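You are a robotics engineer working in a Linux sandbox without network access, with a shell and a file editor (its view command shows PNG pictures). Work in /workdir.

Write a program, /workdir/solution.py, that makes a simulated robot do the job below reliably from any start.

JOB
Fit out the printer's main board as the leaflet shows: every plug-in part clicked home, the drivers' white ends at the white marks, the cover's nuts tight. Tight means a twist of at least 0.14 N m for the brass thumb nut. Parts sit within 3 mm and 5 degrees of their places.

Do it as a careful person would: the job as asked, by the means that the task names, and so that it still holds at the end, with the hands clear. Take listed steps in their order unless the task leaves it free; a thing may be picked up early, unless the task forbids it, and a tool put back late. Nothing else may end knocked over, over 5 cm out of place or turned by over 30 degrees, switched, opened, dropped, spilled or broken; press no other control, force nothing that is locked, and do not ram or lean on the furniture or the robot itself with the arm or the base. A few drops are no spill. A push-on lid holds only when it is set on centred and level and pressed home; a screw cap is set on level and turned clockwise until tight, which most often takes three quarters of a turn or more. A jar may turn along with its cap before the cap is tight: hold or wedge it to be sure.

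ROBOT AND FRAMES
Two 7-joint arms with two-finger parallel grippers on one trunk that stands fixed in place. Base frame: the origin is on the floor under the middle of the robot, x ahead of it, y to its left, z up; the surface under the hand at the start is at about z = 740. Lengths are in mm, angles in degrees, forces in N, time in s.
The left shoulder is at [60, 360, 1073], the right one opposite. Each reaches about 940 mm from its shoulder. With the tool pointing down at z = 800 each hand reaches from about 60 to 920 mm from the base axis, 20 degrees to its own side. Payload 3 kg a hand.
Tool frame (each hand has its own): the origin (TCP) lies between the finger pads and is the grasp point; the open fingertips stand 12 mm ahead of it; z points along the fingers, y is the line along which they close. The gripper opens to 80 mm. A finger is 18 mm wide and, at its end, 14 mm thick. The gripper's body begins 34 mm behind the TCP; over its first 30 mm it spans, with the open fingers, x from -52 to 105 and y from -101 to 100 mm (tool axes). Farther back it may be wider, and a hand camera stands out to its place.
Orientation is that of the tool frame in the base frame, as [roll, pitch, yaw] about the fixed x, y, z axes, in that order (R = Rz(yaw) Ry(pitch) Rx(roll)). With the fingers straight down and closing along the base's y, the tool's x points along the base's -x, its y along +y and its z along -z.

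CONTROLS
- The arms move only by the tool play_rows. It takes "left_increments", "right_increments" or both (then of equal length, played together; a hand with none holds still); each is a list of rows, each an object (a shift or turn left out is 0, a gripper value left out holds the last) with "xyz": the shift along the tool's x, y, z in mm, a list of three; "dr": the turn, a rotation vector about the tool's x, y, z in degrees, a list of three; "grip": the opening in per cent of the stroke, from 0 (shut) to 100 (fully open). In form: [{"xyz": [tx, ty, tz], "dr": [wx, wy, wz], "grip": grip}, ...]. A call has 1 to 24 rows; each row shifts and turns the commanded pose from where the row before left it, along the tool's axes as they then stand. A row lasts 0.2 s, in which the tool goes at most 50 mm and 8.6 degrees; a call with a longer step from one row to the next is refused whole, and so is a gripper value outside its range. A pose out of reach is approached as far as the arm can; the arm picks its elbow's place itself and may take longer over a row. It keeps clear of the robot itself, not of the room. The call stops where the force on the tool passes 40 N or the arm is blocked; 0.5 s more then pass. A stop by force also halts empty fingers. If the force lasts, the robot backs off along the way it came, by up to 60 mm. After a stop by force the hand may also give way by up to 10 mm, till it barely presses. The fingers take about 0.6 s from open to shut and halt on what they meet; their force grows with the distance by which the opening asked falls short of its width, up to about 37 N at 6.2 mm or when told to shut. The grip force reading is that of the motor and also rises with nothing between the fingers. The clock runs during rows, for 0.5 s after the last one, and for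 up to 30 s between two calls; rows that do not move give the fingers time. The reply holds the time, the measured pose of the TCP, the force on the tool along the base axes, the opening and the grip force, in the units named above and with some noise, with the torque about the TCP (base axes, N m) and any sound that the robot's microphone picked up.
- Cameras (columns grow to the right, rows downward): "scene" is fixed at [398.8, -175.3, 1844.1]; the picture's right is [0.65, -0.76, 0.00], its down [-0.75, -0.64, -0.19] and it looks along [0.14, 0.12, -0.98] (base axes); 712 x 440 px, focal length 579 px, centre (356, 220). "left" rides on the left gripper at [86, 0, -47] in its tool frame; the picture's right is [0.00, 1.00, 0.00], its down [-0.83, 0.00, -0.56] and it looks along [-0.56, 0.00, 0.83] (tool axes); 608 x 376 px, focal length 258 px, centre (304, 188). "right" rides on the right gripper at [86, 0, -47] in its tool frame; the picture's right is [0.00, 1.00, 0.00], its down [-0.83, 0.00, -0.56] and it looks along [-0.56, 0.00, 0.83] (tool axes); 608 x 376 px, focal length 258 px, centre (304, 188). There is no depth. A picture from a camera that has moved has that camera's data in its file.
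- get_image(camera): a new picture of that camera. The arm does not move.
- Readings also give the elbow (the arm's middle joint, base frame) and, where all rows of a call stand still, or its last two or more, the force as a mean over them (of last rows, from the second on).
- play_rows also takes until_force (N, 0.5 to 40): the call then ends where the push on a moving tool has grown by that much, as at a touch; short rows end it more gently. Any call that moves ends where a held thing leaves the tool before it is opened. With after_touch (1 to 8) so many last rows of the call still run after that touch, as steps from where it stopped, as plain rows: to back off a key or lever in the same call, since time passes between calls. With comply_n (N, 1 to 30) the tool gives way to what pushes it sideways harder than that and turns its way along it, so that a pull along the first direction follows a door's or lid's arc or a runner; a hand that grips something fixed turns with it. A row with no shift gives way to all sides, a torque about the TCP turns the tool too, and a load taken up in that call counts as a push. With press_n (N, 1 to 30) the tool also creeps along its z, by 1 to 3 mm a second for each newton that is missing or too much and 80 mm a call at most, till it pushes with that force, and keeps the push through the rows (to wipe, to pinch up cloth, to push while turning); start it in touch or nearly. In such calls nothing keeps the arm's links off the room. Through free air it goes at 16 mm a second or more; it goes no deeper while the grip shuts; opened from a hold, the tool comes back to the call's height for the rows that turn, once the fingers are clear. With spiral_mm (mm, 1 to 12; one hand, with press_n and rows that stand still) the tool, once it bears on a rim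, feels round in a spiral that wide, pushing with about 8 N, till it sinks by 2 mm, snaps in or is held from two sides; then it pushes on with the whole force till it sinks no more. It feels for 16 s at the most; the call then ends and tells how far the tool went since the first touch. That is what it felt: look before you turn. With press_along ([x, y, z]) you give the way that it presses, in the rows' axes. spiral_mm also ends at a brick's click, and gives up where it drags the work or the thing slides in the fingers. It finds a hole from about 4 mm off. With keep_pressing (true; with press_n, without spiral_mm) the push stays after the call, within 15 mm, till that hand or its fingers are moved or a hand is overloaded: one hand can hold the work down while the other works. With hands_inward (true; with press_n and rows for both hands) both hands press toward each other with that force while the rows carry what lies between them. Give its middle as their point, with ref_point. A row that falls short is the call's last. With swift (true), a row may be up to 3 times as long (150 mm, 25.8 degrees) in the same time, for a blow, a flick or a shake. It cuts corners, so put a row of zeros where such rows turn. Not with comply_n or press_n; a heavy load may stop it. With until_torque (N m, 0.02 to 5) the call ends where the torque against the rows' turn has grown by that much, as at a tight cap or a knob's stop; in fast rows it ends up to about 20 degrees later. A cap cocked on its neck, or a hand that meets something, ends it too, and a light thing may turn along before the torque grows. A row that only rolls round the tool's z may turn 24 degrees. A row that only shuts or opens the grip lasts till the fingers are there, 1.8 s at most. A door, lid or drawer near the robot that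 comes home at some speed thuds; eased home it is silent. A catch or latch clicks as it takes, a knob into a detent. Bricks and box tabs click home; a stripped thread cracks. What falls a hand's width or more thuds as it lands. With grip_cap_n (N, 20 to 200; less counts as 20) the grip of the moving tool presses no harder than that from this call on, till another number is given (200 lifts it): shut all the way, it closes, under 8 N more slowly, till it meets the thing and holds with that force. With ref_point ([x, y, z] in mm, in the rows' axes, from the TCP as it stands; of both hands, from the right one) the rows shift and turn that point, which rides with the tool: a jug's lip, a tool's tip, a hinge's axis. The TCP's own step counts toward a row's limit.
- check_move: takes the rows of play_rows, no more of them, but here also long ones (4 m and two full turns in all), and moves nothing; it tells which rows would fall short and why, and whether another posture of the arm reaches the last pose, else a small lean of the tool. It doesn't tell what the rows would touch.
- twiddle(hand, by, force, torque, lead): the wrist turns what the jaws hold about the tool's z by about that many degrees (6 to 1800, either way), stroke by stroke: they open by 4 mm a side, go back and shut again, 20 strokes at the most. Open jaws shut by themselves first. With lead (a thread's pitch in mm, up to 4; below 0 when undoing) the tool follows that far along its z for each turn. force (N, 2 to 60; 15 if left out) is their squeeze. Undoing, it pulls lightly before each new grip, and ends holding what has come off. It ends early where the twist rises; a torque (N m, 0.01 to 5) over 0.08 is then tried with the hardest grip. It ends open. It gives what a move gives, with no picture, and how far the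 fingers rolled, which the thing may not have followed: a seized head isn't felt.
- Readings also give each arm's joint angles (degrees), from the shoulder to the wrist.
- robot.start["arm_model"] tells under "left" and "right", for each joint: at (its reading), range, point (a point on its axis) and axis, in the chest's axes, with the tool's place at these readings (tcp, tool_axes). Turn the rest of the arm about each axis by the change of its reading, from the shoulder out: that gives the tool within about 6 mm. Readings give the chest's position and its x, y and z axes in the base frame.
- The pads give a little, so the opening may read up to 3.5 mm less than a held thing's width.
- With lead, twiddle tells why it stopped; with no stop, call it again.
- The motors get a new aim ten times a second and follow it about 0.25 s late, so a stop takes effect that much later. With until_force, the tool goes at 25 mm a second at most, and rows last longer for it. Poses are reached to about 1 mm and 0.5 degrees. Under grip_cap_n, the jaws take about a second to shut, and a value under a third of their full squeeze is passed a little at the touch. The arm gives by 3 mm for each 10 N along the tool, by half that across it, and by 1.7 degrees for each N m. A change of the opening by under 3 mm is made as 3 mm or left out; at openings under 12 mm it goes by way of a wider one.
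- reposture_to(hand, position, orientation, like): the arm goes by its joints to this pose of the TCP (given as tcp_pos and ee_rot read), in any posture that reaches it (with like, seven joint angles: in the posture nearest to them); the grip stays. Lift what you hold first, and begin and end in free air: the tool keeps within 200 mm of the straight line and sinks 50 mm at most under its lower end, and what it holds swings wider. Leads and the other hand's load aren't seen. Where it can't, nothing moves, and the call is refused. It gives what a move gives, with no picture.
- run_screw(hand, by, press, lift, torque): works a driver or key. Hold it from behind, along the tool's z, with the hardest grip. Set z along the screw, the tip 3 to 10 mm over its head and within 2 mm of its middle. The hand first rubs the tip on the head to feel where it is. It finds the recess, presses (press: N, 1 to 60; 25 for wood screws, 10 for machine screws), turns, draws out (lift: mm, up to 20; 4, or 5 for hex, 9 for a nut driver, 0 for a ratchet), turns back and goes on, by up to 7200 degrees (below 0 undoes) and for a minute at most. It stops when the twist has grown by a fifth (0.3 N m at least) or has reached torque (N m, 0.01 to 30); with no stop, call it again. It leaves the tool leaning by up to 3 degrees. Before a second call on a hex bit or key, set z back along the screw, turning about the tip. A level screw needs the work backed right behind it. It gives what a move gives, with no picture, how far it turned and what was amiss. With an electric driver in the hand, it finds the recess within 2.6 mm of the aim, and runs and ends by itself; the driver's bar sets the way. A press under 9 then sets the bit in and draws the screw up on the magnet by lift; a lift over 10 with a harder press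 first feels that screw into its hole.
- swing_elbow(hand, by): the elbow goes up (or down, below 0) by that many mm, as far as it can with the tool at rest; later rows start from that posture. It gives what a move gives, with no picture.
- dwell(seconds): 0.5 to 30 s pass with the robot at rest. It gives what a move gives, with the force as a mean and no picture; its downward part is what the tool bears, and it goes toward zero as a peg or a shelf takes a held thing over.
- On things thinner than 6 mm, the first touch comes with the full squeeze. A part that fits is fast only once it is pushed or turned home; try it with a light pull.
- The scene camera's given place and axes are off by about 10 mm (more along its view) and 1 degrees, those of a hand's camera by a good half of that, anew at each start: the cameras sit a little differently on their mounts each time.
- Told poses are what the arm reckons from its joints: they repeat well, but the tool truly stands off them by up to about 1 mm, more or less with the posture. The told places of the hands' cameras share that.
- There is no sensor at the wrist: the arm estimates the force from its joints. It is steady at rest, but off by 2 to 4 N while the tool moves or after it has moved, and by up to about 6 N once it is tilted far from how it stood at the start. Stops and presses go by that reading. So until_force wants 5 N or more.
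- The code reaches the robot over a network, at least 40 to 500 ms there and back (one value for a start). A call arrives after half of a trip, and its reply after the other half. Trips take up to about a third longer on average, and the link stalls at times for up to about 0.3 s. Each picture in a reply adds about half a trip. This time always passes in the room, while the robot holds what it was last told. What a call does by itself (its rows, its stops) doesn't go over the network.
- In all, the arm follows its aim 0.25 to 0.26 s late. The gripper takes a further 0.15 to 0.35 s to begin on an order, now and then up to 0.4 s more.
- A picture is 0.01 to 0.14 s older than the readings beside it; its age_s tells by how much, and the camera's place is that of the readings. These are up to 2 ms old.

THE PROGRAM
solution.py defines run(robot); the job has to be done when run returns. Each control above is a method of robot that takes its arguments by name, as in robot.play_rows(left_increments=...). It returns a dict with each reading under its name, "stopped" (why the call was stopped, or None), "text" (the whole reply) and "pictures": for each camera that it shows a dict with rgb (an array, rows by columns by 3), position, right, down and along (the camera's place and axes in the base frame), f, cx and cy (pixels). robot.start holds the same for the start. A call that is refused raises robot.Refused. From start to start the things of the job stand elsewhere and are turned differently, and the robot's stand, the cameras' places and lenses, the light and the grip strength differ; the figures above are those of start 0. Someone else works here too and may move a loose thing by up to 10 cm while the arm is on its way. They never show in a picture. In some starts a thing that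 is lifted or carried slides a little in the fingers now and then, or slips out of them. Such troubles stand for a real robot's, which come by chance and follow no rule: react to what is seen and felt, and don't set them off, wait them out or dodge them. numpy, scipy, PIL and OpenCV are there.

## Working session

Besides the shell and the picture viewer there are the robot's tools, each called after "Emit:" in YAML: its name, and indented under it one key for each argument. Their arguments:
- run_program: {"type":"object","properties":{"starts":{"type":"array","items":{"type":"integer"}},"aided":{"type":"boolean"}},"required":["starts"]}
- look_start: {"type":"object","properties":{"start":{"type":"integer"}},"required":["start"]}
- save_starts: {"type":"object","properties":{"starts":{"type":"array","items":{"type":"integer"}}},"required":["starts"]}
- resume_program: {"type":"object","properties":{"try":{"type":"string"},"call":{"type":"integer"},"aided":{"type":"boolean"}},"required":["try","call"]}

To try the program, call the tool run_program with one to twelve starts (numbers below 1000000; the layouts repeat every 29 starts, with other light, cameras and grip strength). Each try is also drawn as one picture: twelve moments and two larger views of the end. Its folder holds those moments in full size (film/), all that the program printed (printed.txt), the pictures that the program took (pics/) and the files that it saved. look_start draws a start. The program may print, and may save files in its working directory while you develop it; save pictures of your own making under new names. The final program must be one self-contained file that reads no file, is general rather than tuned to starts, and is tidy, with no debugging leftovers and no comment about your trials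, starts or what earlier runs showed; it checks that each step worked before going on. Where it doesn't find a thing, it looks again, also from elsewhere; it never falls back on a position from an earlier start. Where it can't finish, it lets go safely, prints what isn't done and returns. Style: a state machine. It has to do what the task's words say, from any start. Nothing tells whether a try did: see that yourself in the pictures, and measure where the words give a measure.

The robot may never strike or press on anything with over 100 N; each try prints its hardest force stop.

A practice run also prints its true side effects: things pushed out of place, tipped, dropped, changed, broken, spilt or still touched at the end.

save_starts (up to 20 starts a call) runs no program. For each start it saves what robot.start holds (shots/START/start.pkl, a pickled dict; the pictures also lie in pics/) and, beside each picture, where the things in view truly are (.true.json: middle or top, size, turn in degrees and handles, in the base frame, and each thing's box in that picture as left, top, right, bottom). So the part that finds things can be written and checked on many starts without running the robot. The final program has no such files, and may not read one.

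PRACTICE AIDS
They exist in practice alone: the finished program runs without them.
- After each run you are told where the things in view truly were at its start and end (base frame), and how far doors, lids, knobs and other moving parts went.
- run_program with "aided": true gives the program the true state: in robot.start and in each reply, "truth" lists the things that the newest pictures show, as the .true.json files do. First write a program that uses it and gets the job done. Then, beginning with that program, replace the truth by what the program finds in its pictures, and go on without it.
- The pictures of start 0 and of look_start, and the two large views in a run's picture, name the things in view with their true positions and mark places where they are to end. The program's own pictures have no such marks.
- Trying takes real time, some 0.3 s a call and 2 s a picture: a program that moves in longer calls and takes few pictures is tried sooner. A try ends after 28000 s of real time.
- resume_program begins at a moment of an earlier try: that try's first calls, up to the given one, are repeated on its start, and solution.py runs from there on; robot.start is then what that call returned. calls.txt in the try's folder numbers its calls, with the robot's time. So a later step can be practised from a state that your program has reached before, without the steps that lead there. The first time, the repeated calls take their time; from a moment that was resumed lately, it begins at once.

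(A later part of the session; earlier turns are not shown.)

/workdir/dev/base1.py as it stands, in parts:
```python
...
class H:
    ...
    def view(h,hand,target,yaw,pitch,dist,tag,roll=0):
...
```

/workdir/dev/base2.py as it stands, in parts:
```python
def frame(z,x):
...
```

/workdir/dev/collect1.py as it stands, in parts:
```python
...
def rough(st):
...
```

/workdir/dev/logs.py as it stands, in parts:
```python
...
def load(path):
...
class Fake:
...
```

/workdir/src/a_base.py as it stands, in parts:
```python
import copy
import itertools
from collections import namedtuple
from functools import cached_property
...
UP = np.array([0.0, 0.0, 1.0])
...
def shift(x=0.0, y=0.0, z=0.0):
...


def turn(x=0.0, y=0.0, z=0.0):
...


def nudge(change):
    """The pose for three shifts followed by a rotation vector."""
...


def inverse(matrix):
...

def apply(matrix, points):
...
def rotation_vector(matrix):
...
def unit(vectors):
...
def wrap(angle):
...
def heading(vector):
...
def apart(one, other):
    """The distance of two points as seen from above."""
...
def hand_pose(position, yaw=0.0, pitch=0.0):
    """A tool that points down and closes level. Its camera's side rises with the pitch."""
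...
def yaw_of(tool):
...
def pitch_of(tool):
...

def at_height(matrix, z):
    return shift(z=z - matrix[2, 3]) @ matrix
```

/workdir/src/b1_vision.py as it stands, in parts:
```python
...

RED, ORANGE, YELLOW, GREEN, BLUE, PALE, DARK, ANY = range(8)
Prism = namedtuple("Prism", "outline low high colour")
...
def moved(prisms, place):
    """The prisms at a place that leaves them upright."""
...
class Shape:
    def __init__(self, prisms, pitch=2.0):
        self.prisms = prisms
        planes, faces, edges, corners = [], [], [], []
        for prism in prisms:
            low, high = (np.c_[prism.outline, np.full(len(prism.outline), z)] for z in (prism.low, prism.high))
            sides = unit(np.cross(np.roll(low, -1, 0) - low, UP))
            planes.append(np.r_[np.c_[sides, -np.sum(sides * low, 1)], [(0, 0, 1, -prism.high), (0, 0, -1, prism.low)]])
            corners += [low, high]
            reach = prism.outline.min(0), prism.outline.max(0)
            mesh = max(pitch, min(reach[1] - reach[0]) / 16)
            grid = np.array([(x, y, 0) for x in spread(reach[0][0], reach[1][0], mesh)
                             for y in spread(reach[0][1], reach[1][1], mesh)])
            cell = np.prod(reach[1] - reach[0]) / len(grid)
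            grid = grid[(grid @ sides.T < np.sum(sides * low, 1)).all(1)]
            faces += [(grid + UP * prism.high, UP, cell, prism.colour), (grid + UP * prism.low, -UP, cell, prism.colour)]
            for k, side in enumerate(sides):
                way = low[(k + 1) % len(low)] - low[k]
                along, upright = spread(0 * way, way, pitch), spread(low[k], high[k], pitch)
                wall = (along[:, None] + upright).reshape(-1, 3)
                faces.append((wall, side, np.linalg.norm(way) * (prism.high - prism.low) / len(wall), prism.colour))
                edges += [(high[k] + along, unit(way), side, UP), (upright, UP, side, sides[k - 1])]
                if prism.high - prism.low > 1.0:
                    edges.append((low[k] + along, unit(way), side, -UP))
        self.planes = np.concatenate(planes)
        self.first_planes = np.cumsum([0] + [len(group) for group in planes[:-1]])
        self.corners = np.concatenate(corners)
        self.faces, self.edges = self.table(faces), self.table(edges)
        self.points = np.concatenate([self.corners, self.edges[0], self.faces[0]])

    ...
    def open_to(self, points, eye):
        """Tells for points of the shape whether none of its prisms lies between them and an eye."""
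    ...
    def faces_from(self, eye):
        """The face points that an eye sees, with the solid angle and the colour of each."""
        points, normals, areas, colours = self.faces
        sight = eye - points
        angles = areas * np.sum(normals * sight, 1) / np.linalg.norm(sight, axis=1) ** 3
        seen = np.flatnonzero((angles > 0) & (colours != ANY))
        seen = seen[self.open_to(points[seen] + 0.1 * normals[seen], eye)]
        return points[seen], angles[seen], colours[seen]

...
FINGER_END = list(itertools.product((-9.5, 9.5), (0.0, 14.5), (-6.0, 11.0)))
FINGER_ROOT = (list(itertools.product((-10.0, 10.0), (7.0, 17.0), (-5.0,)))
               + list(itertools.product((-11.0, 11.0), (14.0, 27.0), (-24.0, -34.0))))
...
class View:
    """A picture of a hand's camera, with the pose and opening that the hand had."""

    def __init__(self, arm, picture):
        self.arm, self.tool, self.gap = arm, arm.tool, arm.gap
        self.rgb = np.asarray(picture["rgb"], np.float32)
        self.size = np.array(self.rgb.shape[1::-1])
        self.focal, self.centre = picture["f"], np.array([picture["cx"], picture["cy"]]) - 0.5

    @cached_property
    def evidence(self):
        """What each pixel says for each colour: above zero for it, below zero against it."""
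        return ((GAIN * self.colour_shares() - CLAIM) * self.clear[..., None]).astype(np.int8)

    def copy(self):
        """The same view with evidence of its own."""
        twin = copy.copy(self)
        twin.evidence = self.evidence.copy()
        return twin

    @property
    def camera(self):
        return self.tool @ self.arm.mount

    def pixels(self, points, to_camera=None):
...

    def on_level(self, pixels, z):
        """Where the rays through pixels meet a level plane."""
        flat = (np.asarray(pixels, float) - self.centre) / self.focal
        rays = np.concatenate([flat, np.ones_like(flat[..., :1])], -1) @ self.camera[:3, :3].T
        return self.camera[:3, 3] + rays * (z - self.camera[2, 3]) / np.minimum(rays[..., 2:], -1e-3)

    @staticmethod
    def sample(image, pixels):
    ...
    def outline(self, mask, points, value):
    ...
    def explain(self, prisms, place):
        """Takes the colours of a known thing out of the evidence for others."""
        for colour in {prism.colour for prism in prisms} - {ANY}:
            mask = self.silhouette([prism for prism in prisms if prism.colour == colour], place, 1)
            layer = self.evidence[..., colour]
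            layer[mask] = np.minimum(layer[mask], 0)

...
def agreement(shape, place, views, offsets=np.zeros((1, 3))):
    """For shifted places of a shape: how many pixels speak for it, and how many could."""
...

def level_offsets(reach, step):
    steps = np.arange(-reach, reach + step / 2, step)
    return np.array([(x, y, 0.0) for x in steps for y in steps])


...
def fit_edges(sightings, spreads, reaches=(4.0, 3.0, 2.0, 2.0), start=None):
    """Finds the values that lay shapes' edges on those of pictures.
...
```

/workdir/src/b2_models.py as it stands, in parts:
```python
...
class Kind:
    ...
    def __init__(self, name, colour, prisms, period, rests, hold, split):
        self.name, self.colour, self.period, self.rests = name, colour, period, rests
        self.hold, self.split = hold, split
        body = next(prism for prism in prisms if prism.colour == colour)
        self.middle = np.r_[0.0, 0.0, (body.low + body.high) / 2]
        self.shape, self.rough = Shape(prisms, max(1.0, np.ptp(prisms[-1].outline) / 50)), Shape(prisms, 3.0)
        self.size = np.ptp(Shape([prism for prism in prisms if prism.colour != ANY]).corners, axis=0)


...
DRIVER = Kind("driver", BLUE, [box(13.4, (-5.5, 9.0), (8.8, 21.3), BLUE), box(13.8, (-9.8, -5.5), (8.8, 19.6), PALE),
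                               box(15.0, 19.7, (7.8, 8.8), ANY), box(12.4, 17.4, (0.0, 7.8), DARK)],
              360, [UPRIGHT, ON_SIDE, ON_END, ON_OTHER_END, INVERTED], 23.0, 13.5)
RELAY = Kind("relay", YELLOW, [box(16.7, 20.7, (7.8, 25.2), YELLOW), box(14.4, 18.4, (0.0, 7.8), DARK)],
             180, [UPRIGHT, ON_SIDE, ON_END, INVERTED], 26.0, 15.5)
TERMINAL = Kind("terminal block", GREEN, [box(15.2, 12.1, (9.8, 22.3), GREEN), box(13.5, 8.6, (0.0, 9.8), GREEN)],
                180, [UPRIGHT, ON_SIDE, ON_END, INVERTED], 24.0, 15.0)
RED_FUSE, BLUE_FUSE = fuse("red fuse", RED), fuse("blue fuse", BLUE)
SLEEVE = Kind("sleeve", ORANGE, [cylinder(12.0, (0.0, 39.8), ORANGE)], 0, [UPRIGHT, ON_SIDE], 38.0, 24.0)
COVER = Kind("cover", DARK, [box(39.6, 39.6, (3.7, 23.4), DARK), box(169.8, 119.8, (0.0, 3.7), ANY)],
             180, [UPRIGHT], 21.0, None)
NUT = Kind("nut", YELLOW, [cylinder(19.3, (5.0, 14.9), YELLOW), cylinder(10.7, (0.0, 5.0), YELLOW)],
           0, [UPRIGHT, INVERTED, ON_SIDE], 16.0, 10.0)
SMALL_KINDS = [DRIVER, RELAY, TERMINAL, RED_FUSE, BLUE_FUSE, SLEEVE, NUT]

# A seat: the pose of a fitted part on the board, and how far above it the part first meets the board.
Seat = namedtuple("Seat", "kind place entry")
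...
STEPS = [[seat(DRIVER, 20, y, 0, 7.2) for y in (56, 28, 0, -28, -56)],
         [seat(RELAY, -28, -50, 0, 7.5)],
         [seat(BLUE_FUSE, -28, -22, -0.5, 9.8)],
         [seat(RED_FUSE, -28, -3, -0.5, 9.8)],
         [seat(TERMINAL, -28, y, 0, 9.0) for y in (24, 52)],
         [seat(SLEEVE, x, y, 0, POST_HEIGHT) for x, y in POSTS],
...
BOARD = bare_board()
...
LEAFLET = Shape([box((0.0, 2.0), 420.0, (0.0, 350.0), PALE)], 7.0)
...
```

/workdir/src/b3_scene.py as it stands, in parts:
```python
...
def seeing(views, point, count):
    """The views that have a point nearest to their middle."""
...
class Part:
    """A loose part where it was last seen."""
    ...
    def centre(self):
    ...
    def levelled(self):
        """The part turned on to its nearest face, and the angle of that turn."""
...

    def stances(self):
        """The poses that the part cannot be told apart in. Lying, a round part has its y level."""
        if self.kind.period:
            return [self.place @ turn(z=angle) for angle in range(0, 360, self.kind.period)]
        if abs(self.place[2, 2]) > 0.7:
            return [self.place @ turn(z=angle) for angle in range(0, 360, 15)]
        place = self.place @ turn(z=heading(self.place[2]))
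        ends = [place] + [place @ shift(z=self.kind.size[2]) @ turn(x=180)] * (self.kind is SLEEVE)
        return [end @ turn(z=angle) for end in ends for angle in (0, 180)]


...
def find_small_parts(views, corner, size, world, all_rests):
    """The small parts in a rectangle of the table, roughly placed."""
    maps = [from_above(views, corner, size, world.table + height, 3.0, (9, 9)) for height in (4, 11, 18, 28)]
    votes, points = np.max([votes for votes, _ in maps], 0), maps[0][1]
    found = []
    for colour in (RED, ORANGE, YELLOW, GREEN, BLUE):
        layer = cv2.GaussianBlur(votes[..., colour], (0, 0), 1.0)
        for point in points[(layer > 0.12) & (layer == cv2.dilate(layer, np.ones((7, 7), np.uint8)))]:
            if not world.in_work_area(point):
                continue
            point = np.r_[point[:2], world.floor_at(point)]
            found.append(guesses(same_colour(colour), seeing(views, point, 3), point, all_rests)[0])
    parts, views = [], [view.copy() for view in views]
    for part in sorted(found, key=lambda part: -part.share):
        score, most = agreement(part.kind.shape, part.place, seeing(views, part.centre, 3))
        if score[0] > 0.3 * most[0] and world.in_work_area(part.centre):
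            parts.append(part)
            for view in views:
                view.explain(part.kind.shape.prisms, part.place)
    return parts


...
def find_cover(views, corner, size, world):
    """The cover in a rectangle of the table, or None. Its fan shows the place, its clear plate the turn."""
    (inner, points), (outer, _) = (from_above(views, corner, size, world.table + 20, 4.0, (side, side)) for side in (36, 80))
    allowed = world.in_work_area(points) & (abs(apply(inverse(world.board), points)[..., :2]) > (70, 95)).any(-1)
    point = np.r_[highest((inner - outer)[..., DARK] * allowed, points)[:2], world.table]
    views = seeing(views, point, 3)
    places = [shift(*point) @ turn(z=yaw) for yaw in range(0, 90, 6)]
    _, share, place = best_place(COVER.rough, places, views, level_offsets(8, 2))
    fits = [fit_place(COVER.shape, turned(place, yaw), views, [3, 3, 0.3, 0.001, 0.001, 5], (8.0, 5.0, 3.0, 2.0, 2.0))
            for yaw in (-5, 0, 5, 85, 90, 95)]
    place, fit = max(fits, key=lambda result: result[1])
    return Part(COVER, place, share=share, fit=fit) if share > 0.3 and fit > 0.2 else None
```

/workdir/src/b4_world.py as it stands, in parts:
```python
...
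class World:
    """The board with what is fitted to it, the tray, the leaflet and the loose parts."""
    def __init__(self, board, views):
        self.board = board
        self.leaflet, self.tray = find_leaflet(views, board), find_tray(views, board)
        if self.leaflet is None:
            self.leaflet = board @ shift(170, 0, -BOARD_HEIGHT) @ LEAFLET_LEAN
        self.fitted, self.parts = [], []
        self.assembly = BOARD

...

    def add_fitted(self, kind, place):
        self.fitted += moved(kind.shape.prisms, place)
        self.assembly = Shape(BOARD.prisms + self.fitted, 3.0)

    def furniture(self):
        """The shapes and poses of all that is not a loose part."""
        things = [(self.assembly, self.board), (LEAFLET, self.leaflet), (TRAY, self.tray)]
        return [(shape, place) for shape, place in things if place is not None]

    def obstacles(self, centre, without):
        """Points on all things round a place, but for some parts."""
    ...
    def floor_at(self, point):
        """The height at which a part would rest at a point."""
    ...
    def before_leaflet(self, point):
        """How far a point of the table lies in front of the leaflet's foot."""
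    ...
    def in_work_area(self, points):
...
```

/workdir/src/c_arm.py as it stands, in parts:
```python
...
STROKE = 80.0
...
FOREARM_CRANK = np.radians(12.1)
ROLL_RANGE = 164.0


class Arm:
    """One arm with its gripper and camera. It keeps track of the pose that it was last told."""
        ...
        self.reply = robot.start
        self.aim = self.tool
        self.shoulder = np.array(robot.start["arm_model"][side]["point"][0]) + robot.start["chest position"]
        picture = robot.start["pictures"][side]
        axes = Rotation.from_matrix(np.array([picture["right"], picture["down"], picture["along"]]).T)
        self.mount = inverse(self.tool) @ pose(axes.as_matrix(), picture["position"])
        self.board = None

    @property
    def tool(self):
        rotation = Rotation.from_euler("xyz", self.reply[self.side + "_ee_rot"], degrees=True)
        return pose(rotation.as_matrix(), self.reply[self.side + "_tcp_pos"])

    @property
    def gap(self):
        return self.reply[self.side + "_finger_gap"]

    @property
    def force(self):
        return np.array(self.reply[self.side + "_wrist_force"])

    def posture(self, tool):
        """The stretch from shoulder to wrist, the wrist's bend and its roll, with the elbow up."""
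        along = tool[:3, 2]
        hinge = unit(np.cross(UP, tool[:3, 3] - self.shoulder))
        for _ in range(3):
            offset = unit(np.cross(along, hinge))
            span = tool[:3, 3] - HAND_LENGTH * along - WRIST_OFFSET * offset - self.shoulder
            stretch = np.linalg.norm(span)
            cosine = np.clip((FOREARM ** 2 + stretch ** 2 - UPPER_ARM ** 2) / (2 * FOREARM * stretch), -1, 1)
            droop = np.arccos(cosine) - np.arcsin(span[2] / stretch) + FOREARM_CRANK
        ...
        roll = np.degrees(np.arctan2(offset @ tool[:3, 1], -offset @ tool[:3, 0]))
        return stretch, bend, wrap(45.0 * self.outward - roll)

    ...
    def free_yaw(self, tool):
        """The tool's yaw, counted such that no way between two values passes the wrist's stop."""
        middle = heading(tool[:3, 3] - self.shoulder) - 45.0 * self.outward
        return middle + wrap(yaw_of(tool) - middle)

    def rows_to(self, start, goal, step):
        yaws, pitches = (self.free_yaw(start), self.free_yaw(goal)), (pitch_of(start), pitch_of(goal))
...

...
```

```bash
cd /workdir; python - <<'EOF'
import re
def sub(path, old, new, count=1):
    s=open(path).read(); assert s.count(old)>=1, (path, old); open(path,'w').write(s.replace(old,new,count))
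sub('src/a_base.py','import copy\nimport itertools','import copy\nimport enum\nimport itertools')
sub('src/a_base.py','''def at_height(''','''def squared(tool):
    """The nearest tool pose that closes level."""
    return hand_pose(tool[:3, 3], yaw_of(tool), pitch_of(tool))


def at_height(''')
p='src/b1_vision.py'
sub(p,'PALE, DARK, ANY = range(8)','PALE, DARK, ANY, CLEAR = range(9)')
sub(p,'''            planes.append(np.r_[np.c_[sides, -np.sum(sides * low, 1)], [(0, 0, 1, -prism.high), (0, 0, -1, prism.low)]])
''','''            if prism.colour != CLEAR:
                caps = [(0, 0, 1, -prism.high), (0, 0, -1, prism.low)]
                planes.append(np.r_[np.c_[sides, -np.sum(sides * low, 1)], caps])
''')
sub(p,'(colours != ANY)','(colours < ANY)')
sub(p,'{prism.colour for prism in prisms} - {ANY}','{prism.colour for prism in prisms} - {ANY, CLEAR}')
sub(p,'''        for prism in prisms:
            self.outline(mask, apply(place, [(x, y, z) for x, y in prism.outline for z in (prism.low, prism.high)]), 1)
''','''        for outline, low, high, colour in prisms:
            if colour != CLEAR:
                self.outline(mask, apply(place, [(x, y, z) for x, y in outline for z in (low, high)]), 1)
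''')
sub(p,'''    def on_level(self, pixels, z):
        """Where the rays through pixels meet a level plane."""
        flat = (np.asarray(pixels, float) - self.centre) / self.focal
        rays = np.concatenate([flat, np.ones_like(flat[..., :1])], -1) @ self.camera[:3, :3].T
        return self.camera[:3, 3] + rays * (z - self.camera[2, 3]) / np.minimum(rays[..., 2:], -1e-3)

''','')
sub(p,'''    @cached_property
    def clear(self):
        """One where neither a finger nor the picture's border is."""
        mask = np.ones(self.rgb.shape[:2], np.float32)
        for sign, corners in itertools.product((-1, 1), (FINGER_END, FINGER_ROOT)):
            self.outline(mask, apply(self.tool, np.add(corners, (0, self.gap / 2, 0)) * (1, sign, 1)), 0)
        return cv2.erode(mask, np.ones((5, 5), np.uint8), borderValue=0)
''','''    def without_fingers(self, tool, gap):
        """One where neither a finger of a hand nor the picture's border is."""
        mask = np.ones(self.rgb.shape[:2], np.float32)
        for sign, corners in itertools.product((-1, 1), (FINGER_END, FINGER_ROOT)):
            self.outline(mask, apply(tool, np.add(corners, (0, gap / 2, 0)) * (1, sign, 1)), 0)
        return cv2.erode(mask, np.ones((5, 5), np.uint8), borderValue=0)

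    @cached_property
    def clear(self):
        return self.without_fingers(self.tool, self.gap)
''')
sub(p,'''def level_offsets(''','''def share_of(shape, place, views):
    """How well the colours suit a shape at a place, one at best."""
    score, most = agreement(shape, place, views)
    return score[0] / most[0]


def level_offsets(''')
p='src/b2_models.py'
sub(p,'if prism.colour != ANY]','if prism.colour < ANY]')
sub(p,'(0.0, 3.7), ANY)]','(0.0, 3.7), CLEAR)]')
sub(p,'''# A seat:''','''PLUG_INS = [DRIVER, RELAY, TERMINAL, RED_FUSE, BLUE_FUSE]

# A seat:''')
sub(p,'SLEEVE, NUT]\n\nPLUG','SLEEVE, NUT]\nPLUG')
p='src/b3_scene.py'
sub(p,'''        score, most = agreement(part.kind.shape, part.place, seeing(views, part.centre, 3))
        if score[0] > 0.3 * most[0] and world.in_work_area(part.centre):''','''        if share_of(part.kind.shape, part.place, seeing(views, part.centre, 3)) > 0.3 and world.in_work_area(part.centre):''')
s=open(p).read()
s+='''

def gripped(kind, held):
    """A part in the tool's frame, after the pads have squared and centred it."""
    sideways = turn(x=90)
    place = inverse(sideways) @ Part(kind, sideways @ held).levelled()[0].place
    points = apply(place, kind.shape.points)
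    between = points[(abs(points[:, 0]) < 9.0) & (points[:, 2] < max(11.0, points[:, 2].min() + 1)), 1]
    return Part(kind, shift(y=-(between.min() + between.max()) / 2) @ place if len(between) else place)


def find_in_hand(load, view):
    """A held part, in the tool's frame, as the hand's camera shows it. It may have slid or swung between the pads."""
    def slid(values):
        return shift(*values[:3]) @ shift(z=7) @ turn(y=values[3]) @ shift(z=-7) @ load.place

    to_camera = inverse(view.arm.mount)
    values, fit = fit_edges([(view, load.kind.shape, lambda values: to_camera @ slid(values), view.clear)],
                            [0.2, 0.3, 1.5, 1.5], (6.0, 4.0, 3.0, 2.0, 2.0))
    return Part(load.kind, slid(values), share=share_of(load.kind.shape, view.tool @ slid(values), [view]), fit=fit)
'''
open(p,'w').write(s)
p='src/b4_world.py'
sub(p,'''    def add_fitted(self, kind, place):
        self.fitted += moved(kind.shape.prisms, place)
        self.assembly = Shape(BOARD.prisms + self.fitted, 3.0)
''','''    def add_fitted(self, kind, place):
        self.assembly = Shape(self.assembly.prisms + moved(kind.shape.prisms, place), 3.0)

    def loose(self, kind):
        return [part for part in self.parts if part.kind is kind]

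    def over_board(self, points):
        return (abs(apply(inverse(self.board), points)[..., :2]) < (70, 95)).all(-1)
''')
sub(p,'self.fitted, self.parts = [], []\n        self.assembly = BOARD','self.assembly, self.parts = BOARD, []')
sub('src/b3_scene.py',"(abs(apply(inverse(world.board), points)[..., :2]) > (70, 95)).any(-1)","~world.over_board(points)")

p='src/c_arm.py'
s=open(p).read()
a=s.index('    def rows_to('); 
s=s[:a]+'''    def stations(self, start, goal, step):
        """The poses on the way to a goal, one for each row."""
        yaws, pitches = (self.free_yaw(start), self.free_yaw(goal)), (pitch_of(start), pitch_of(goal))
        way = goal[:3, 3] - start[:3, 3]
        angle = np.hypot(yaws[1] - yaws[0], pitches[1] - pitches[0])
        count = int(max(1, np.ceil(np.linalg.norm(way) / step), np.ceil(angle / 7.0)))
        return [hand_pose(start[:3, 3] + way * k / count, np.interp(k, (0, count), yaws), np.interp(k, (0, count), pitches))
                for k in range(1, count)] + [goal]

    def play(self, rows, **options):
        """Plays rows and tells whether they all ran."""
        self.reply = self.robot.play_rows(**{self.side + "_increments": rows}, **options)
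        for row in rows:
            self.aim = self.aim @ nudge([*row.get("xyz", (0, 0, 0)), *row.get("dr", (0, 0, 0))])
        done = not self.reply["stopped"] and "out of reach" not in self.reply["text"]
        if not done or "press_n" in options or np.linalg.norm(self.aim[:3, 3] - self.tool[:3, 3]) > 2.5:
            self.aim = self.tool
        return done

    def move(self, *goals, step=45.0, opening=None, **options):
        """Goes through the given poses, with a short rest at each, and takes an opening (mm) at the first."""
        rows, start = [], self.aim
        for goal in goals:
            stations = self.stations(start, goal, step)
            changes = [inverse(one) @ other for one, other in zip([start] + stations, stations)]
            if not rows or not np.allclose(start, goal, atol=1e-3):
                rows += [{"xyz": change[:3, 3].tolist(), "dr": rotation_vector(change).tolist()} for change in changes]
                rows.append({} if opening is None else grip_row(opening))
            start, opening = goal, None
        return all(self.play(rows[k:k + 24], **options) for k in range(0, len(rows), 24))

    def rise(self, height, step=25.0):
        return self.move(shift(z=height) @ self.aim, step=step)

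    def reach(self, goal):
        """Goes to a pose, and makes up for what the arm then misses it by."""
        done = self.move(goal, step=20.0)
        for _ in range(3):
            if not done or np.linalg.norm(goal[:3, 3] - self.tool[:3, 3]) < 0.35:
                break
            done = self.move(goal @ inverse(self.tool) @ self.aim)
        return done

    def press(self, force, along, **options):
        """Pushes along a direction of the tool and tells whether something was heard to snap."""
        self.play([{}] * 6, press_n=force, press_along=along.tolist(), **options)
        return any(word in self.reply["text"] for word in ("heard: snap", "heard: click"))

    def twiddle(self, angle, torque):
        """Turns a nut between the fingers and tells whether the twist rose to a torque."""
        self.reply = self.robot.twiddle(hand=self.side, by=angle, force=15, torque=torque, lead=np.copysign(THREAD_PITCH, angle))
        self.aim = self.tool
        return "rose to the torque" in self.reply["text"]

    def unwind(self):
        """Rolls the wrist away from its stop."""
        roll = self.reply[self.side + "_joint angles"][6] - ROLL_MIDDLE
        count = int(max(0.0, abs(roll) - 100.0) / 20.0)
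        if count:
            self.play([{"dr": [0.0, 0.0, float(20.0 * self.outward * np.sign(roll))]}] * count)

    def grip(self, opening):
        self.play([grip_row(opening)])

    def look(self):
        return View(self, self.robot.get_image(camera=self.side)["pictures"][self.side])

    def viewpoint(self, target, yaw, pitch, distance):
        """The tool pose that has a point in the middle of the picture, at a given distance."""
        sight = hand_pose((0, 0, 0), yaw, pitch) @ self.mount
        return hand_pose(np.asarray(target) - sight[:3, 3] - distance * sight[:3, 2], yaw, pitch)
'''
s=s.replace('''ROLL_RANGE = 164.0

''','''ROLL_MIDDLE, ROLL_RANGE = -45.0, 164.0
THREAD_PITCH = 0.8


def grip_row(opening):
    return {"grip": float(np.clip(100.0 * opening / STROKE, 0, 100))}

''').replace('wrap(45.0 * self.outward - roll)','wrap(-ROLL_MIDDLE * self.outward - roll)').replace('heading(tool[:3, 3] - self.shoulder) - 45.0 * self.outward','heading(tool[:3, 3] - self.shoulder) + ROLL_MIDDLE * self.outward')
s=s.replace('''    @property
    def force(self):
        return np.array(self.reply[self.side + "_wrist_force"])

''','')
open(p,'w').write(s)
EOF
cat > src/d_plan.py <<'EOF'


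# ---------------------------------------------------------------------------------------------
# Planning: where the hand has room, and how a part gets to its seat
# ---------------------------------------------------------------------------------------------

FINGERTIP = 12.3
LEAST_ROOM = 1.0
CLEAR_HEIGHT = 95.0
RELEASE = 7.0
# Boxes round a finger (y from its pad) and round the rest of the hand (y from its middle), low and high corner.
FINGER_BOXES = np.array([[(-9.2, 0, -5), (9.2, 14.3, FINGERTIP)], [(-10, 0, -14), (10, 21, -5)],
                         [(-11, 4, -34), (11, 27, -14)]])
BODY_BOXES = np.array([[(-23, 0, -103), (23, 105, -32)], [(-55, 0, -83), (0, 20, -40)], [(0, 0, -95), (111, 20, -42)],
                       [(-55, 0, -160), (55, 105, -100)], [(-70, 0, -270), (70, 70, -150)]], float)

# A grasp: the tool's pose, the opening on the way there, the width of the part and its pose in the tool's frame.
Grasp = namedtuple("Grasp", "arm tool opening width held")
# A plan: a grasp, and whether the part then goes to its seat, to the other hand or down at a free spot.
Plan = namedtuple("Plan", "part grasp way cost")
Way = enum.Enum("Way", "TO_SEAT TO_OTHER_HAND ASIDE")


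def hand_boxes(opening, width):
    """The boxes of a hand whose fingers close from an opening to a width."""
    return np.concatenate([FINGER_BOXES + [(0, width / 2, 0), (0, opening / 2, 0)], BODY_BOXES])


def room(tool, boxes, points, rises=(0, 7, 16, 30, 50)):
    """The least distance from points to the hand, at a pose and straight above it."""
    least = 20.0
    for rise in rises:
        local = apply(inverse(shift(z=rise) @ tool), points)
        local[:, 1] = abs(local[:, 1])
        for low, high in boxes:
            near = local[((local > low - least) & (local < high + least)).all(1)]
            if len(near):
                least = min(least, np.linalg.norm(np.maximum(np.maximum(low - near, near - high), 0), axis=1).min())
        if least < LEAST_ROOM:
            break
    return least


def lowest(tool, boxes):
    """The height of the lowest corner of boxes that ride with the tool."""
    return tool[2, 3] + (boxes * tool[2, :3]).min(1).sum(1).min()


def taker_hold(kind, held):
    """The pose, in a part's frame, of the hand that takes it by its top from one that holds it by its foot."""
    turns = [shift(z=kind.split + FINGERTIP + 1.0) @ turn(x=180) @ turn(z=angle) for angle in range(0, 360, 90)]
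    spin = turn(z=heading(held[1, :2]) - 90.0) if not kind.period else np.eye(4)
    return min((spin @ option for option in turns), key=lambda option: option[:3, 1] @ held[1, :3])


def ready_to_fit(kind, held):
    """Whether a part that is held in a given way can go to its seat like that."""
    square = kind is COVER or not kind.period or abs(held[1, 1]) > 0.9
    grip = apply(held, (0, 0, kind.hold))
    return square and held[2, 2] < -0.99 and abs(grip[0]) < 4.5 and abs(grip[2]) < (2.5 if kind is NUT else 6.5)


class Planner:
    def __init__(self, world, arms):
        self.world, self.arms = world, arms

    def other(self, arm):
        return next(other for other in self.arms if other is not arm)

    def route(self, arm, goal, load):
        """Poses that lead to a goal over all that is on the table, clear of the leaflet and within reach."""
        boxes = hand_boxes(STROKE, 0)
        if load:
            corners = apply(load.place, load.kind.shape.corners)
            boxes = np.concatenate([boxes, [(corners.min(0), corners.max(0))]])
        start, end = (shift(z=max(0.0, self.world.table + CLEAR_HEIGHT - lowest(tool, boxes))) @ tool
                      for tool in (arm.aim, goal))
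        leaflet = apply(self.world.leaflet, LEAFLET.points)

        def margin(tool):
            return min(arm.slack(tool) + 15.0, room(tool, boxes, leaflet, (0,)), 15.0)

        def drawn_in(tool, radius):
            inward = (arm.shoulder - tool[:3, 3]) * (1, 1, 0)
            return shift(*unit(inward) * max(0.0, np.linalg.norm(inward) - radius)) @ tool

        routes, enough = [], min(margin(start), margin(end)) - 0.5
        for radius in (1000, 760, 700, 640, 580, 520, 460):
            way = [start, drawn_in(start, radius), drawn_in(end, radius), end]
            tools = itertools.chain(*(arm.stations(one, other, 30.0) for one, other in zip(way, way[1:])))
            routes.append((min(map(margin, tools)), way + [goal]))
            if routes[-1][0] >= enough:
                break
        return max(routes, key=lambda route: route[0])[1]

    def viewpoints(self, arm, part):
        """Two poses side by side from which a hand's camera sees a part well, or None."""
        world, best = self.world, (np.inf, None)
        foot = np.r_[part.centre[:2], world.table]
        points, boxes = world.obstacles(foot, []), hand_boxes(STROKE, 0)
        corners = apply(inverse(world.board) @ part.place, part.kind.rough.corners[::2]) + UP
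        height = 150 if part.kind is COVER else 108 + world.floor_at(foot) - world.table
        for swing, pitch, beyond in itertools.product((0, -30, 30, -60, 60, -90, 90), (0, -20), (30, -5, -45, -90)):
            yaw = heading(foot - arm.shoulder) + swing
            tools = [hand_pose(apply(hand_pose(foot, yaw), (-beyond, side, -height)), yaw, pitch) for side in (-55, 55)]
            cost = abs(swing) / 90 - pitch / 20 + abs(beyond - (-45 if part.kind is COVER else 30)) / 100
            if cost < best[0] and min(arm.slack(tool) for tool in tools) > 0:
                eyes = [(inverse(world.board) @ tool @ arm.mount)[:3, 3] for tool in tools]
                cost += 3 * sum(1 - world.assembly.open_to(corners, eye).mean() for eye in eyes)
                if cost < best[0] and min(room(tool, boxes, points, (0,)) for tool in tools) > 8:
                    best = (cost, tools)
        return best[1] and sorted(best[1], key=lambda tool: apart(tool[:3, 3], arm.aim[:3, 3]))

    def fitting(self, arm, kind, held, seats):
        """A seat for a part that is held in a given way and the part's pose on the board, or None."""
        turns = [turn(z=angle) for angle in range(0, 360, kind.period or 15)]
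        options = []
        for seat, spin in itertools.product(seats, turns):
            tool = arm.board @ seat.place @ spin @ inverse(held)
            slack = min(arm.slack(tool), arm.slack(shift(z=70) @ tool))
            over_board = -unit(seat.place[:2, 3]) @ (inverse(arm.board) @ tool)[:2, 0] * (not kind.period)
            if slack > 0:
                options.append((-min(slack, 90) / 60 - over_board - arm.outward * seat.place[1, 3] / 200, seat, spin, tool))
        width, points = kind.size[:2] @ abs(held[1, :2]) if kind.period else kind.size[1], self.world.obstacles(arm.board[:3, 3], [])
        for _, seat, spin, tool in sorted(options, key=lambda option: option[0]):
            if room(tool, hand_boxes(width + RELEASE, width), points, (0, 15)) > LEAST_ROOM:
                return seat, seat.place @ spin
        return None

    def grasp(self, arm, part, stance, tool, width, points):
        """The grasp at a tool pose, opened as far as there is room, with that room; or None."""
        if min(arm.slack(tool), arm.slack(shift(z=70) @ tool)) < 0 or lowest(tool, BODY_BOXES) < self.world.table:
            return None
        if room(tool, BODY_BOXES, apply(stance, part.kind.rough.points), (0,)) < LEAST_ROOM:
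            return None
        for side in (6.0, 4.0, 2.5, 1.6):
            space = room(tool, hand_boxes(width + 2 * side, width), points)
            if space > max(LEAST_ROOM, 0.6 * side):
                return Grasp(arm, tool, width + 2 * side, width, inverse(tool) @ stance), min(space, side)
        return None

    @staticmethod
    def top_grasps(part):
        """The stances, tool poses and widths that hold a standing part: as for fitting or, inverted, by its foot."""
        kind = part.kind
        hold = shift(z=kind.hold) @ turn(y=180) if part.upright else shift(z=kind.split - 1.0 - FINGERTIP)
        angles = (0, 90) if kind is COVER else (0, 180) if kind is DRIVER else (0,)
        for stance, angle in itertools.product(part.stances(), angles):
            yield stance, squared(stance @ turn(z=angle) @ hold), kind.size[0 if angle % 180 else 1]

    @staticmethod
    def side_grasps(part):
        """The stances, tool poses and widths that hold a lying part by its foot, with the camera on that side."""
        for stance in part.stances():
            point = apply(stance, (0, 0, part.kind.split - 10.0))
            height = max(part.bottom + 0.6, part.centre[2] - 6.0) + FINGERTIP
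            tool = hand_pose((*point[:2], height), heading(stance[:3, 2]))
            yield stance, tool, part.kind.size @ abs(tool[:3, 1] @ stance[:3, :3])

    def onward(self, part, seats, arms):
        """The best plan that takes a part on without first moving it to a free spot, or None."""
        level, lean = part.levelled()
        if lean > 3.0 or part.kind is not seats[0].kind:
            return None
        points, plans = self.world.obstacles(part.centre, [part]), []
        options = list(self.side_grasps(level) if abs(level.place[2, 2]) < 0.5 else self.top_grasps(level))
        for arm in arms:
            fitter, way = (arm, Way.TO_SEAT) if part.upright else (self.other(arm), Way.TO_OTHER_HAND)
            known = {}
            for stance, tool, width in sorted(options, key=lambda option: -min(arm.slack(option[1]), 90)):
                grasp, space = self.grasp(arm, part, stance, tool, width, points) or (None, 0)
                if not grasp:
                    continue
                held = grasp.held if part.upright else inverse(taker_hold(part.kind, grasp.held))
                key = tuple(np.round(held[1, :3]))
                if key not in known:
                    known[key] = self.fitting(fitter, part.kind, held, seats)
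                if known[key] or not part.upright and not ready_to_fit(part.kind, held):
                    plans.append(Plan(part, grasp, way, 6 - space + apart(arm.shoulder, part.centre) / 300))
                    if space >= 6:
                        break
        return min(plans, key=lambda plan: plan.cost, default=None)

    def any_grasps(self, part, points, arms):
        """Every way of picking a part up with its cost, the plainest first."""
        kind, options = part.kind, []
        low = part.bottom + (max(kind.hold - 15.0, 2.0) if part.upright else 0.6)
        heights = (max(low, part.centre[2] - 7.0), max(low, part.centre[2] - 2.0) + 1.5)
        closings = {}
        for stance, axis, sign in itertools.product(part.stances(), range(3), (1, -1)):
            if abs(stance[2, axis]) < 0.6:
                yaw = wrap(heading(sign * stance[:3, axis]) - 90)
                middle = apply(stance, (0, 0, kind.size[2] / 2) if axis == 2 else kind.middle)
                closings.setdefault(round(yaw), (stance, yaw, middle, kind.size[axis], 4 * abs(stance[2, axis])))
        for (stance, yaw, middle, width, askew), pitch, slide, height in itertools.product(
                closings.values(), (0, 14, -14, 27, -27, 40, -40), (0, 4, -4, 8, -8, 15, -15), heights):
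            length = kind.size @ abs(turn(z=yaw)[:3, 0] @ stance[:3, :3])
            if abs(slide) < length / 2 + 2:
                tool = hand_pose(apply(hand_pose(middle, yaw), (slide, 0, 0)), yaw, pitch) @ shift(z=-5.0)
                tool = shift(z=height - lowest(tool, FINGER_BOXES[:1])) @ tool
                cost = askew + abs(pitch) / 15 + abs(slide) / 4 + (height > heights[0])
                options += [(cost + apart(arm.shoulder, middle) / 300, arm, stance, tool, width) for arm in arms]
        for cost, arm, stance, tool, width in sorted(options, key=lambda option: option[0]):
            found = self.grasp(arm, part, stance, tool, width, points)
            if found:
                yield found[0], cost + 6 - found[1]

    def aside(self, part, arms):
        """The best plan that moves a part to a free spot, or None."""
        grasps = itertools.islice(self.any_grasps(part, self.world.obstacles(part.centre, [part]), arms), 12)
        return min((Plan(part, grasp, Way.ASIDE, cost) for grasp, cost in grasps), key=lambda plan: plan.cost, default=None)

    def can_be_picked(self, part, points):
        return next(self.any_grasps(part, points, self.arms), None) is not None

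    def in_the_way(self, parts):
        """The loose parts that keep the hand from one of the given ones."""
        return [other for part in parts for other in self.world.parts
                if other is not part and apart(other.centre, part.centre) < 130
                and self.can_be_picked(part, self.world.obstacles(part.centre, [part, other]))]

    def shut_in_by(self, seat):
        """The loose parts that the hand could not get at once a seat is filled."""
        fitted = apply(self.world.board @ seat.place, seat.kind.rough.points)
        return [part for part in self.world.parts if part.kind is not seat.kind and apart(part.centre, fitted.mean(0)) < 220
                and not self.can_be_picked(part, np.r_[self.world.obstacles(part.centre, [part]), fitted])]

    def choose(self, seats, seen, arm):
        """The next move towards filling some seats, or None. A part that an arm has just seen comes first."""
        def onward(part, arms):
            return self.onward(part, seats, arms)

        def choices():
            strays = [part for part in self.world.parts if self.world.over_board(part.centre)]
            yield strays, onward
            yield strays, self.aside
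            yield self.shut_in_by(seats[0]) if seats[0].kind is COVER else [], self.aside
            yield self.world.loose(seats[0].kind), onward
            yield self.world.loose(seats[0].kind), self.aside
            yield self.in_the_way(self.world.loose(seats[0].kind)), self.aside

        for parts, planning in choices():
            plan = planning(seen, [arm]) if seen in parts else None
            plan = plan or min(filter(None, (planning(part, self.arms) for part in parts)),
                               key=lambda plan: plan.cost, default=None)
            if plan:
                return plan
        return None

    def spot(self, arm, load, seats):
        """The tool pose that sets a held part down in the open, best such that it can go on from there; or None."""
        world, fallback = self.world, None
        pitch = min(range(-40, 46), key=lambda pitch: abs(pitch) / 50
                    + Part(load.kind, hand_pose((0, 0, 0), 0, pitch) @ load.place).levelled()[1])
        boxes = hand_boxes(arm.gap + 12, arm.gap)
        need = 150 if load.kind is COVER else 50
        sites = itertools.product(world.board[0, 3] - np.arange(130, 330, 35), world.board[1, 3] + np.arange(-350, 400, 50))
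        for site in sorted(sites, key=lambda site: apart(site, (480, 0)))[:70]:
            points = world.obstacles(np.array(site), [])
            if site[0] < 330 or np.linalg.norm(points[:, :2] - site, axis=1).min(initial=np.inf) < need:
                continue
            for yaw in sorted(range(0, 360, 20), key=lambda yaw: abs(wrap(yaw - yaw_of(arm.aim)))):
                tool = hand_pose((*site, 0), yaw, pitch)
                low = min(Part(load.kind, tool @ load.place).bottom, lowest(tool, boxes) - 0.3)
                tool = shift(z=world.table + 0.3 - low) @ tool
                if min(arm.slack(tool), arm.slack(shift(z=70) @ tool)) < 10 or room(tool, boxes, points) < 5:
                    continue
                fallback = tool if fallback is None else fallback
                part = Part(load.kind, tool @ load.place).on_floor(world.table)
                if not seats or load.kind is not seats[0].kind or self.onward(part, seats, self.arms):
                    return tool
        return fallback
EOF
python - <<'EOF'
def sub(path, old, new, count=1):
    s=open(path).read(); assert s.count(old)>=1, (path, old); open(path,'w').write(s.replace(old,new,count))
sub('/workdir/src/b3_scene.py','''    def stances(self):''','''    def on_floor(self, floor):
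        """The part as it comes to rest at a height."""
        level = self.levelled()[0]
        return level.moved(shift(z=floor - level.bottom))

    def stances(self):''')
EOF
cat > tmp/plan.py <<'EOF'
import sys; sys.path.insert(0,'dev')
from vis import *
res=pickle.load(open('tmp/cal3.pkl','rb')); WS=pickle.load(open('tmp/worlds.pkl','rb'))
K={k.name:k for k in SMALL_KINDS+[COVER]}
for st,d in WS.items():
    if len(sys.argv)>1 and str(st) not in sys.argv[1:]: continue
    log=load(f'runs/014_start{st}')[:1]; arms=[Arm(Fake(log[0]['reply']),s) for s in('left','right')]
    for a in arms: a.mount,a.board=res[st,a.side]
    w=World.__new__(World); w.board,w.leaflet,w.tray=d['board'],d['leaflet'],d['tray']; w.assembly=BOARD
    w.parts=[Part(K[n],p) for n,p in d['parts']]
    for p in w.parts:
        if p.levelled()[1]<.1 and abs(p.bottom-w.table)<3.5: p.place=shift(z=w.table-p.bottom)@p.place
    P=Planner(w,arms); out=[]; t0=time.time()
    for step in STEPS:
        seats=list(step); kind=seats[0].kind
        while seats:
            x=P.choose(seats,None,None)
            if not x: out.append('NONE %s %s'%(kind.name,[p.centre.round() for p in w.loose(kind)])); break
            g=x.grasp
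            if P.viewpoints(g.arm,x.part) is None: out.append('NOVIEW')
            w.parts.remove(x.part); ld=gripped(x.part.kind,g.held); g.arm.aim=g.tool; g.arm.reply=dict(g.arm.reply); g.arm.reply[g.arm.side+'_finger_gap']=g.width
            if x.way is Way.ASIDE:
                sp=P.spot(g.arm,ld,seats); P.route(g.arm,sp,ld)
                w.parts.append(Part(x.part.kind,sp@ld.place).on_floor(w.table))
                out.append('[%s %s p%d o%.0f (%d,%d)]'%(x.part.kind.name[:6],g.arm.side[0],pitch_of(g.tool).round(),g.opening-g.width,*x.part.centre[:2]))
                if len(out)>40: break
                continue
            ho=x.way is Way.TO_OTHER_HAND
            held=inverse(taker_hold(kind,ld.place)) if ho else ld.place
            assert ready_to_fit(kind,held),(kind.name,held)
            f=P.fitting(P.other(g.arm) if ho else g.arm,kind,held,seats); seats=[s for s in seats if s is not f[0]]; w.add_fitted(kind,f[1])
            out.append(kind.name[0]+g.arm.side[0].upper()+('>' if ho else '')+('%.0f'%(g.opening-g.width) if g.opening-g.width<11 else ''))
    print(st,'%.0fs'%(time.time()-t0),' '.join(out))
EOF
export OMP_NUM_THREADS=1 OPENBLAS_NUM_THREADS=1; python tmp/plan.py
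```

```text
0 12s dL dL dL8 [driver r p0 o12 (483,-19)] dR [driver l p0 o12 (644,84)] dR rR [blue f r p0 o12 (787,-91)] bL> rL> tR [termin r p14 o12 (561,-252)] tR sR sR sR [sleeve l p-14 o12 (815,13)] sR cR nL nL nL [nut l p-14 o12 (585,11)] nR
2 8s dL dL dR [driver l p0 o12 (580,168)] dL [driver r p0 o12 (514,-11)] dL rR [blue f l p0 o12 (569,2)] bR> [red fu l p-14 o5 (758,84)] rR> tR tR sL sL sR sL cR nL nL nL nR8
4 7s dL dL dL [driver l p0 o12 (508,265)] dR [driver l p0 o12 (535,119)] dR rR [blue f l p40 o12 (882,338)] bL> [red fu r p14 o12 (788,-2)] rR> tR [termin l p0 o12 (580,13)] tR sL sL sL sL cR nL nL nL nL8
6 10s dL dL dR dR [driver r p0 o12 (509,-222)] dR rR bR> rL> tR [termin r p14 o12 (549,-257)] tR sL sL [sleeve l p0 o12 (768,84)] sR [sleeve l p-40 o12 (904,98)] sR cR nL nL nR nR
7 13s dL dL dR [driver l p0 o12 (499,138)] dL [driver r p0 o12 (447,-35)] dR rR [blue f r p27 o12 (760,-106)] bL> [red fu l p27 o12 (810,194)] rR> tR tR sL sR [sleeve l p-14 o12 (852,143)] sR [sleeve r p14 o5 (672,-12)] sR> cR nL nL nL [nut l p0 o12 (686,263)] nR
13 7s dL dL dL dL dL rR [blue f r p14 o12 (709,-37)] bL> rL> tR [termin r p-14 o12 (555,-121)] tR sL sL sL sL cR nL nL nL nL8
16 8s dR dR dR dR [driver l p0 o12 (481,107)] dR rR NONE blue fuse [array([ 860., -275.,  742.])] rL> tR tR sR sR sR sR cR nR nL nR [nut l p0 o12 (609,108)] nR
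20 15s dL dL dL dL [driver l p0 o12 (514,60)] dR rL [blue f l p40 o3 (794,53)] bL> rL> [termin r p-14 o12 (806,-35)] tR [termin r p27 o12 (741,-30)] tR sL sL [sleeve r p27 o12 (584,-145)] sR> [sleeve l p-27 o12 (893,266)] sR cR nL nL nL nL
22 8s dL dR dL dL5 dL8 rR5 [blue f l p27 o8 (669,87)] bL> [red fu r p0 o12 (506,-47)] rL> tR tR sL sL sL [sleeve l p40 o12 (914,196)] sR cR nL nL nL nR
23 9s dL dL dL [driver l p0 o12 (439,210)] dR [driver l p0 o12 (486,112)] dR rR bL> [red fu l p-14 o5 (609,92)] rL> tR [termin r p0 o12 (784,-163)] tR sL sL sR sL cR nL nL nL [nut l p0 o12 (625,317)] nR
25 12s dL dL dL dL [driver l p0 o12 (594,360)] dR rR [blue f l p0 o12 (451,45)] bR> [red fu r p0 o12 (748,-88)] rR> tR tR sR sL sR [sleeve l p-27 o12 (694,48)] sL> cR nL nL nL [nut r p-14 o12 (520,-13)] nR
27 22s dL dR dR dR [driver l p0 o12 (588,-17)] dL rR [blue f l p-14 o12 (821,74)] bR> rL> tR tR sR sL sL sR cR nR nL nL [nut r p0 o12 (758,-122)] nR
```

```bash
cd /workdir; export OMP_NUM_THREADS=1 OPENBLAS_NUM_THREADS=1; cat > tmp/p16.py <<'EOF'
import sys; sys.path.insert(0,'dev')
from vis import *
res=pickle.load(open('tmp/cal3.pkl','rb')); WS=pickle.load(open('tmp/worlds.pkl','rb'))
K={k.name:k for k in SMALL_KINDS+[COVER]}
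st=16; d=WS[st]
log=load(f'runs/014_start{st}')[:1]; arms=[Arm(Fake(log[0]['reply']),s) for s in('left','right')]
for a in arms: a.mount,a.board=res[st,a.side]
w=World.__new__(World); w.board,w.leaflet,w.tray=d['board'],d['leaflet'],d['tray']; w.assembly=BOARD
w.parts=[Part(K[n],p) for n,p in d['parts']]
p=w.loose(BLUE_FUSE)[0]; p.place=shift(z=w.table-p.bottom)@p.place; print(p.place, w.leaflet, w.before_leaflet(p.centre))
pts=w.obstacles(p.centre,[p]); a=arms[1]
for st_ in p.stances()[:1]:
  for ax in (1,2):
    for sg in(1,-1):
      yaw=wrap(heading(sg*st_[:3,ax])-90)
      for pitch in (0,14,-14,27,-27,40,-40):
        T=hand_pose((*p.centre[:2],0),yaw,pitch)@shift(z=-5); T=shift(z=w.table+.6-lowest(T,FINGER_BOXES[:1]))@T
        print(ax,round(yaw),pitch,np.round(a.posture(T)),round(a.slack(T)),round(lowest(T,BODY_BOXES)-w.table),[round(room(T,b[None],pts,(0,))) for b in hand_boxes(24,19)])
EOF
python tmp/p16.py
```

```text
[[   0.     -0.74    0.67  851.17]
 [   0.      0.67    0.74 -284.48]
 [  -1.      0.      0.    742.47]
 [   0.      0.      0.      1.  ]] [[   0.95    0.      0.33  895.37]
 [   0.      1.      0.   -169.96]
 [  -0.33    0.      0.95  740.17]
 [   0.      0.      0.      1.  ]] 35.26693992283424
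1 48 0 [725.  69.  -3.] -17 45 [10, 10, 8, 0, 4, 20, 0, 0]
1 48 14 [764.  82.  -8.] -56 40 [11, 9, 6, 0, 0, 20, 0, 0]
1 48 -14 [693.  44.   8.] 15 29 [10, 13, 13, 0, 14, 20, 0, 20]
1 48 27 [804.  93. -10.] -96 26 [12, 7, 2, 0, 0, 20, 0, 0]
1 48 -27 [673.  32.  27.] 35 3 [11, 16, 16, 0, 20, 20, 2, 20]
1 48 40 [845. 104. -11.] -137 11 [11, 5, 0, 0, 0, 8, 0, 0]
1 48 -40 [666.  30.  51.] 42 -23 [12, 18, 20, 0, 20, 20, 17, 20]
1 -132 0 [725.  69. 177.] -81 45 [10, 10, 8, 0, 20, 0, 0, 0]
1 -132 14 [ 693.   44. -172.] -67 40 [10, 13, 13, 0, 20, 0, 0, 20]
1 -132 -14 [764.  82. 172.] -67 29 [11, 9, 6, 0, 20, 0, 0, 0]
1 -132 27 [ 673.   32. -153.] -9 26 [11, 16, 16, 0, 20, 4, 2, 20]
1 -132 -27 [804.  93. 170.] -96 3 [12, 7, 2, 0, 20, 0, 0, 0]
1 -132 40 [ 666.   30. -129.] 42 11 [12, 18, 20, 0, 20, 20, 17, 20]
1 -132 -40 [845. 104. 169.] -137 -23 [11, 5, 0, 0, 10, 0, 0, 0]
2 -42 0 [725.  69. -93.] -17 45 [11, 12, 10, 0, 2, 20, 0, 0]
2 -42 14 [760.  81. -88.] -52 40 [13, 10, 7, 0, 0, 20, 0, 0]
2 -42 -14 [ 696.   46. -104.] 12 29 [11, 15, 15, 0, 13, 20, 0, 20]
2 -42 27 [797.  91. -85.] -89 26 [13, 8, 3, 0, 0, 20, 0, 0]
2 -42 -27 [ 679.   36. -123.] 29 3 [12, 18, 19, 0, 20, 11, 9, 20]
2 -42 40 [835. 101. -84.] -127 11 [12, 6, 0, 0, 0, 6, 0, 0]
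2 -42 -40 [ 672.   35. -144.] 18 -23 [13, 20, 20, 0, 20, 9, 0, 20]
2 138 0 [725.  69.  87.] -17 45 [11, 12, 10, 0, 20, 0, 0, 0]
2 138 14 [696.  46.  76.] 12 40 [11, 15, 15, 0, 20, 0, 0, 20]
2 138 -14 [760.  81.  92.] -52 29 [13, 10, 7, 0, 20, 0, 0, 0]
2 138 27 [679.  36.  57.] 29 26 [12, 18, 19, 0, 20, 1, 9, 20]
2 138 -27 [797.  91.  95.] -89 3 [13, 8, 3, 0, 20, 0, 0, 0]
2 138 40 [672.  35.  36.] 36 11 [13, 20, 20, 0, 20, 20, 0, 20]
2 138 -40 [835. 101.  96.] -127 -23 [12, 6, 0, 0, 7, 0, 0, 0]
```

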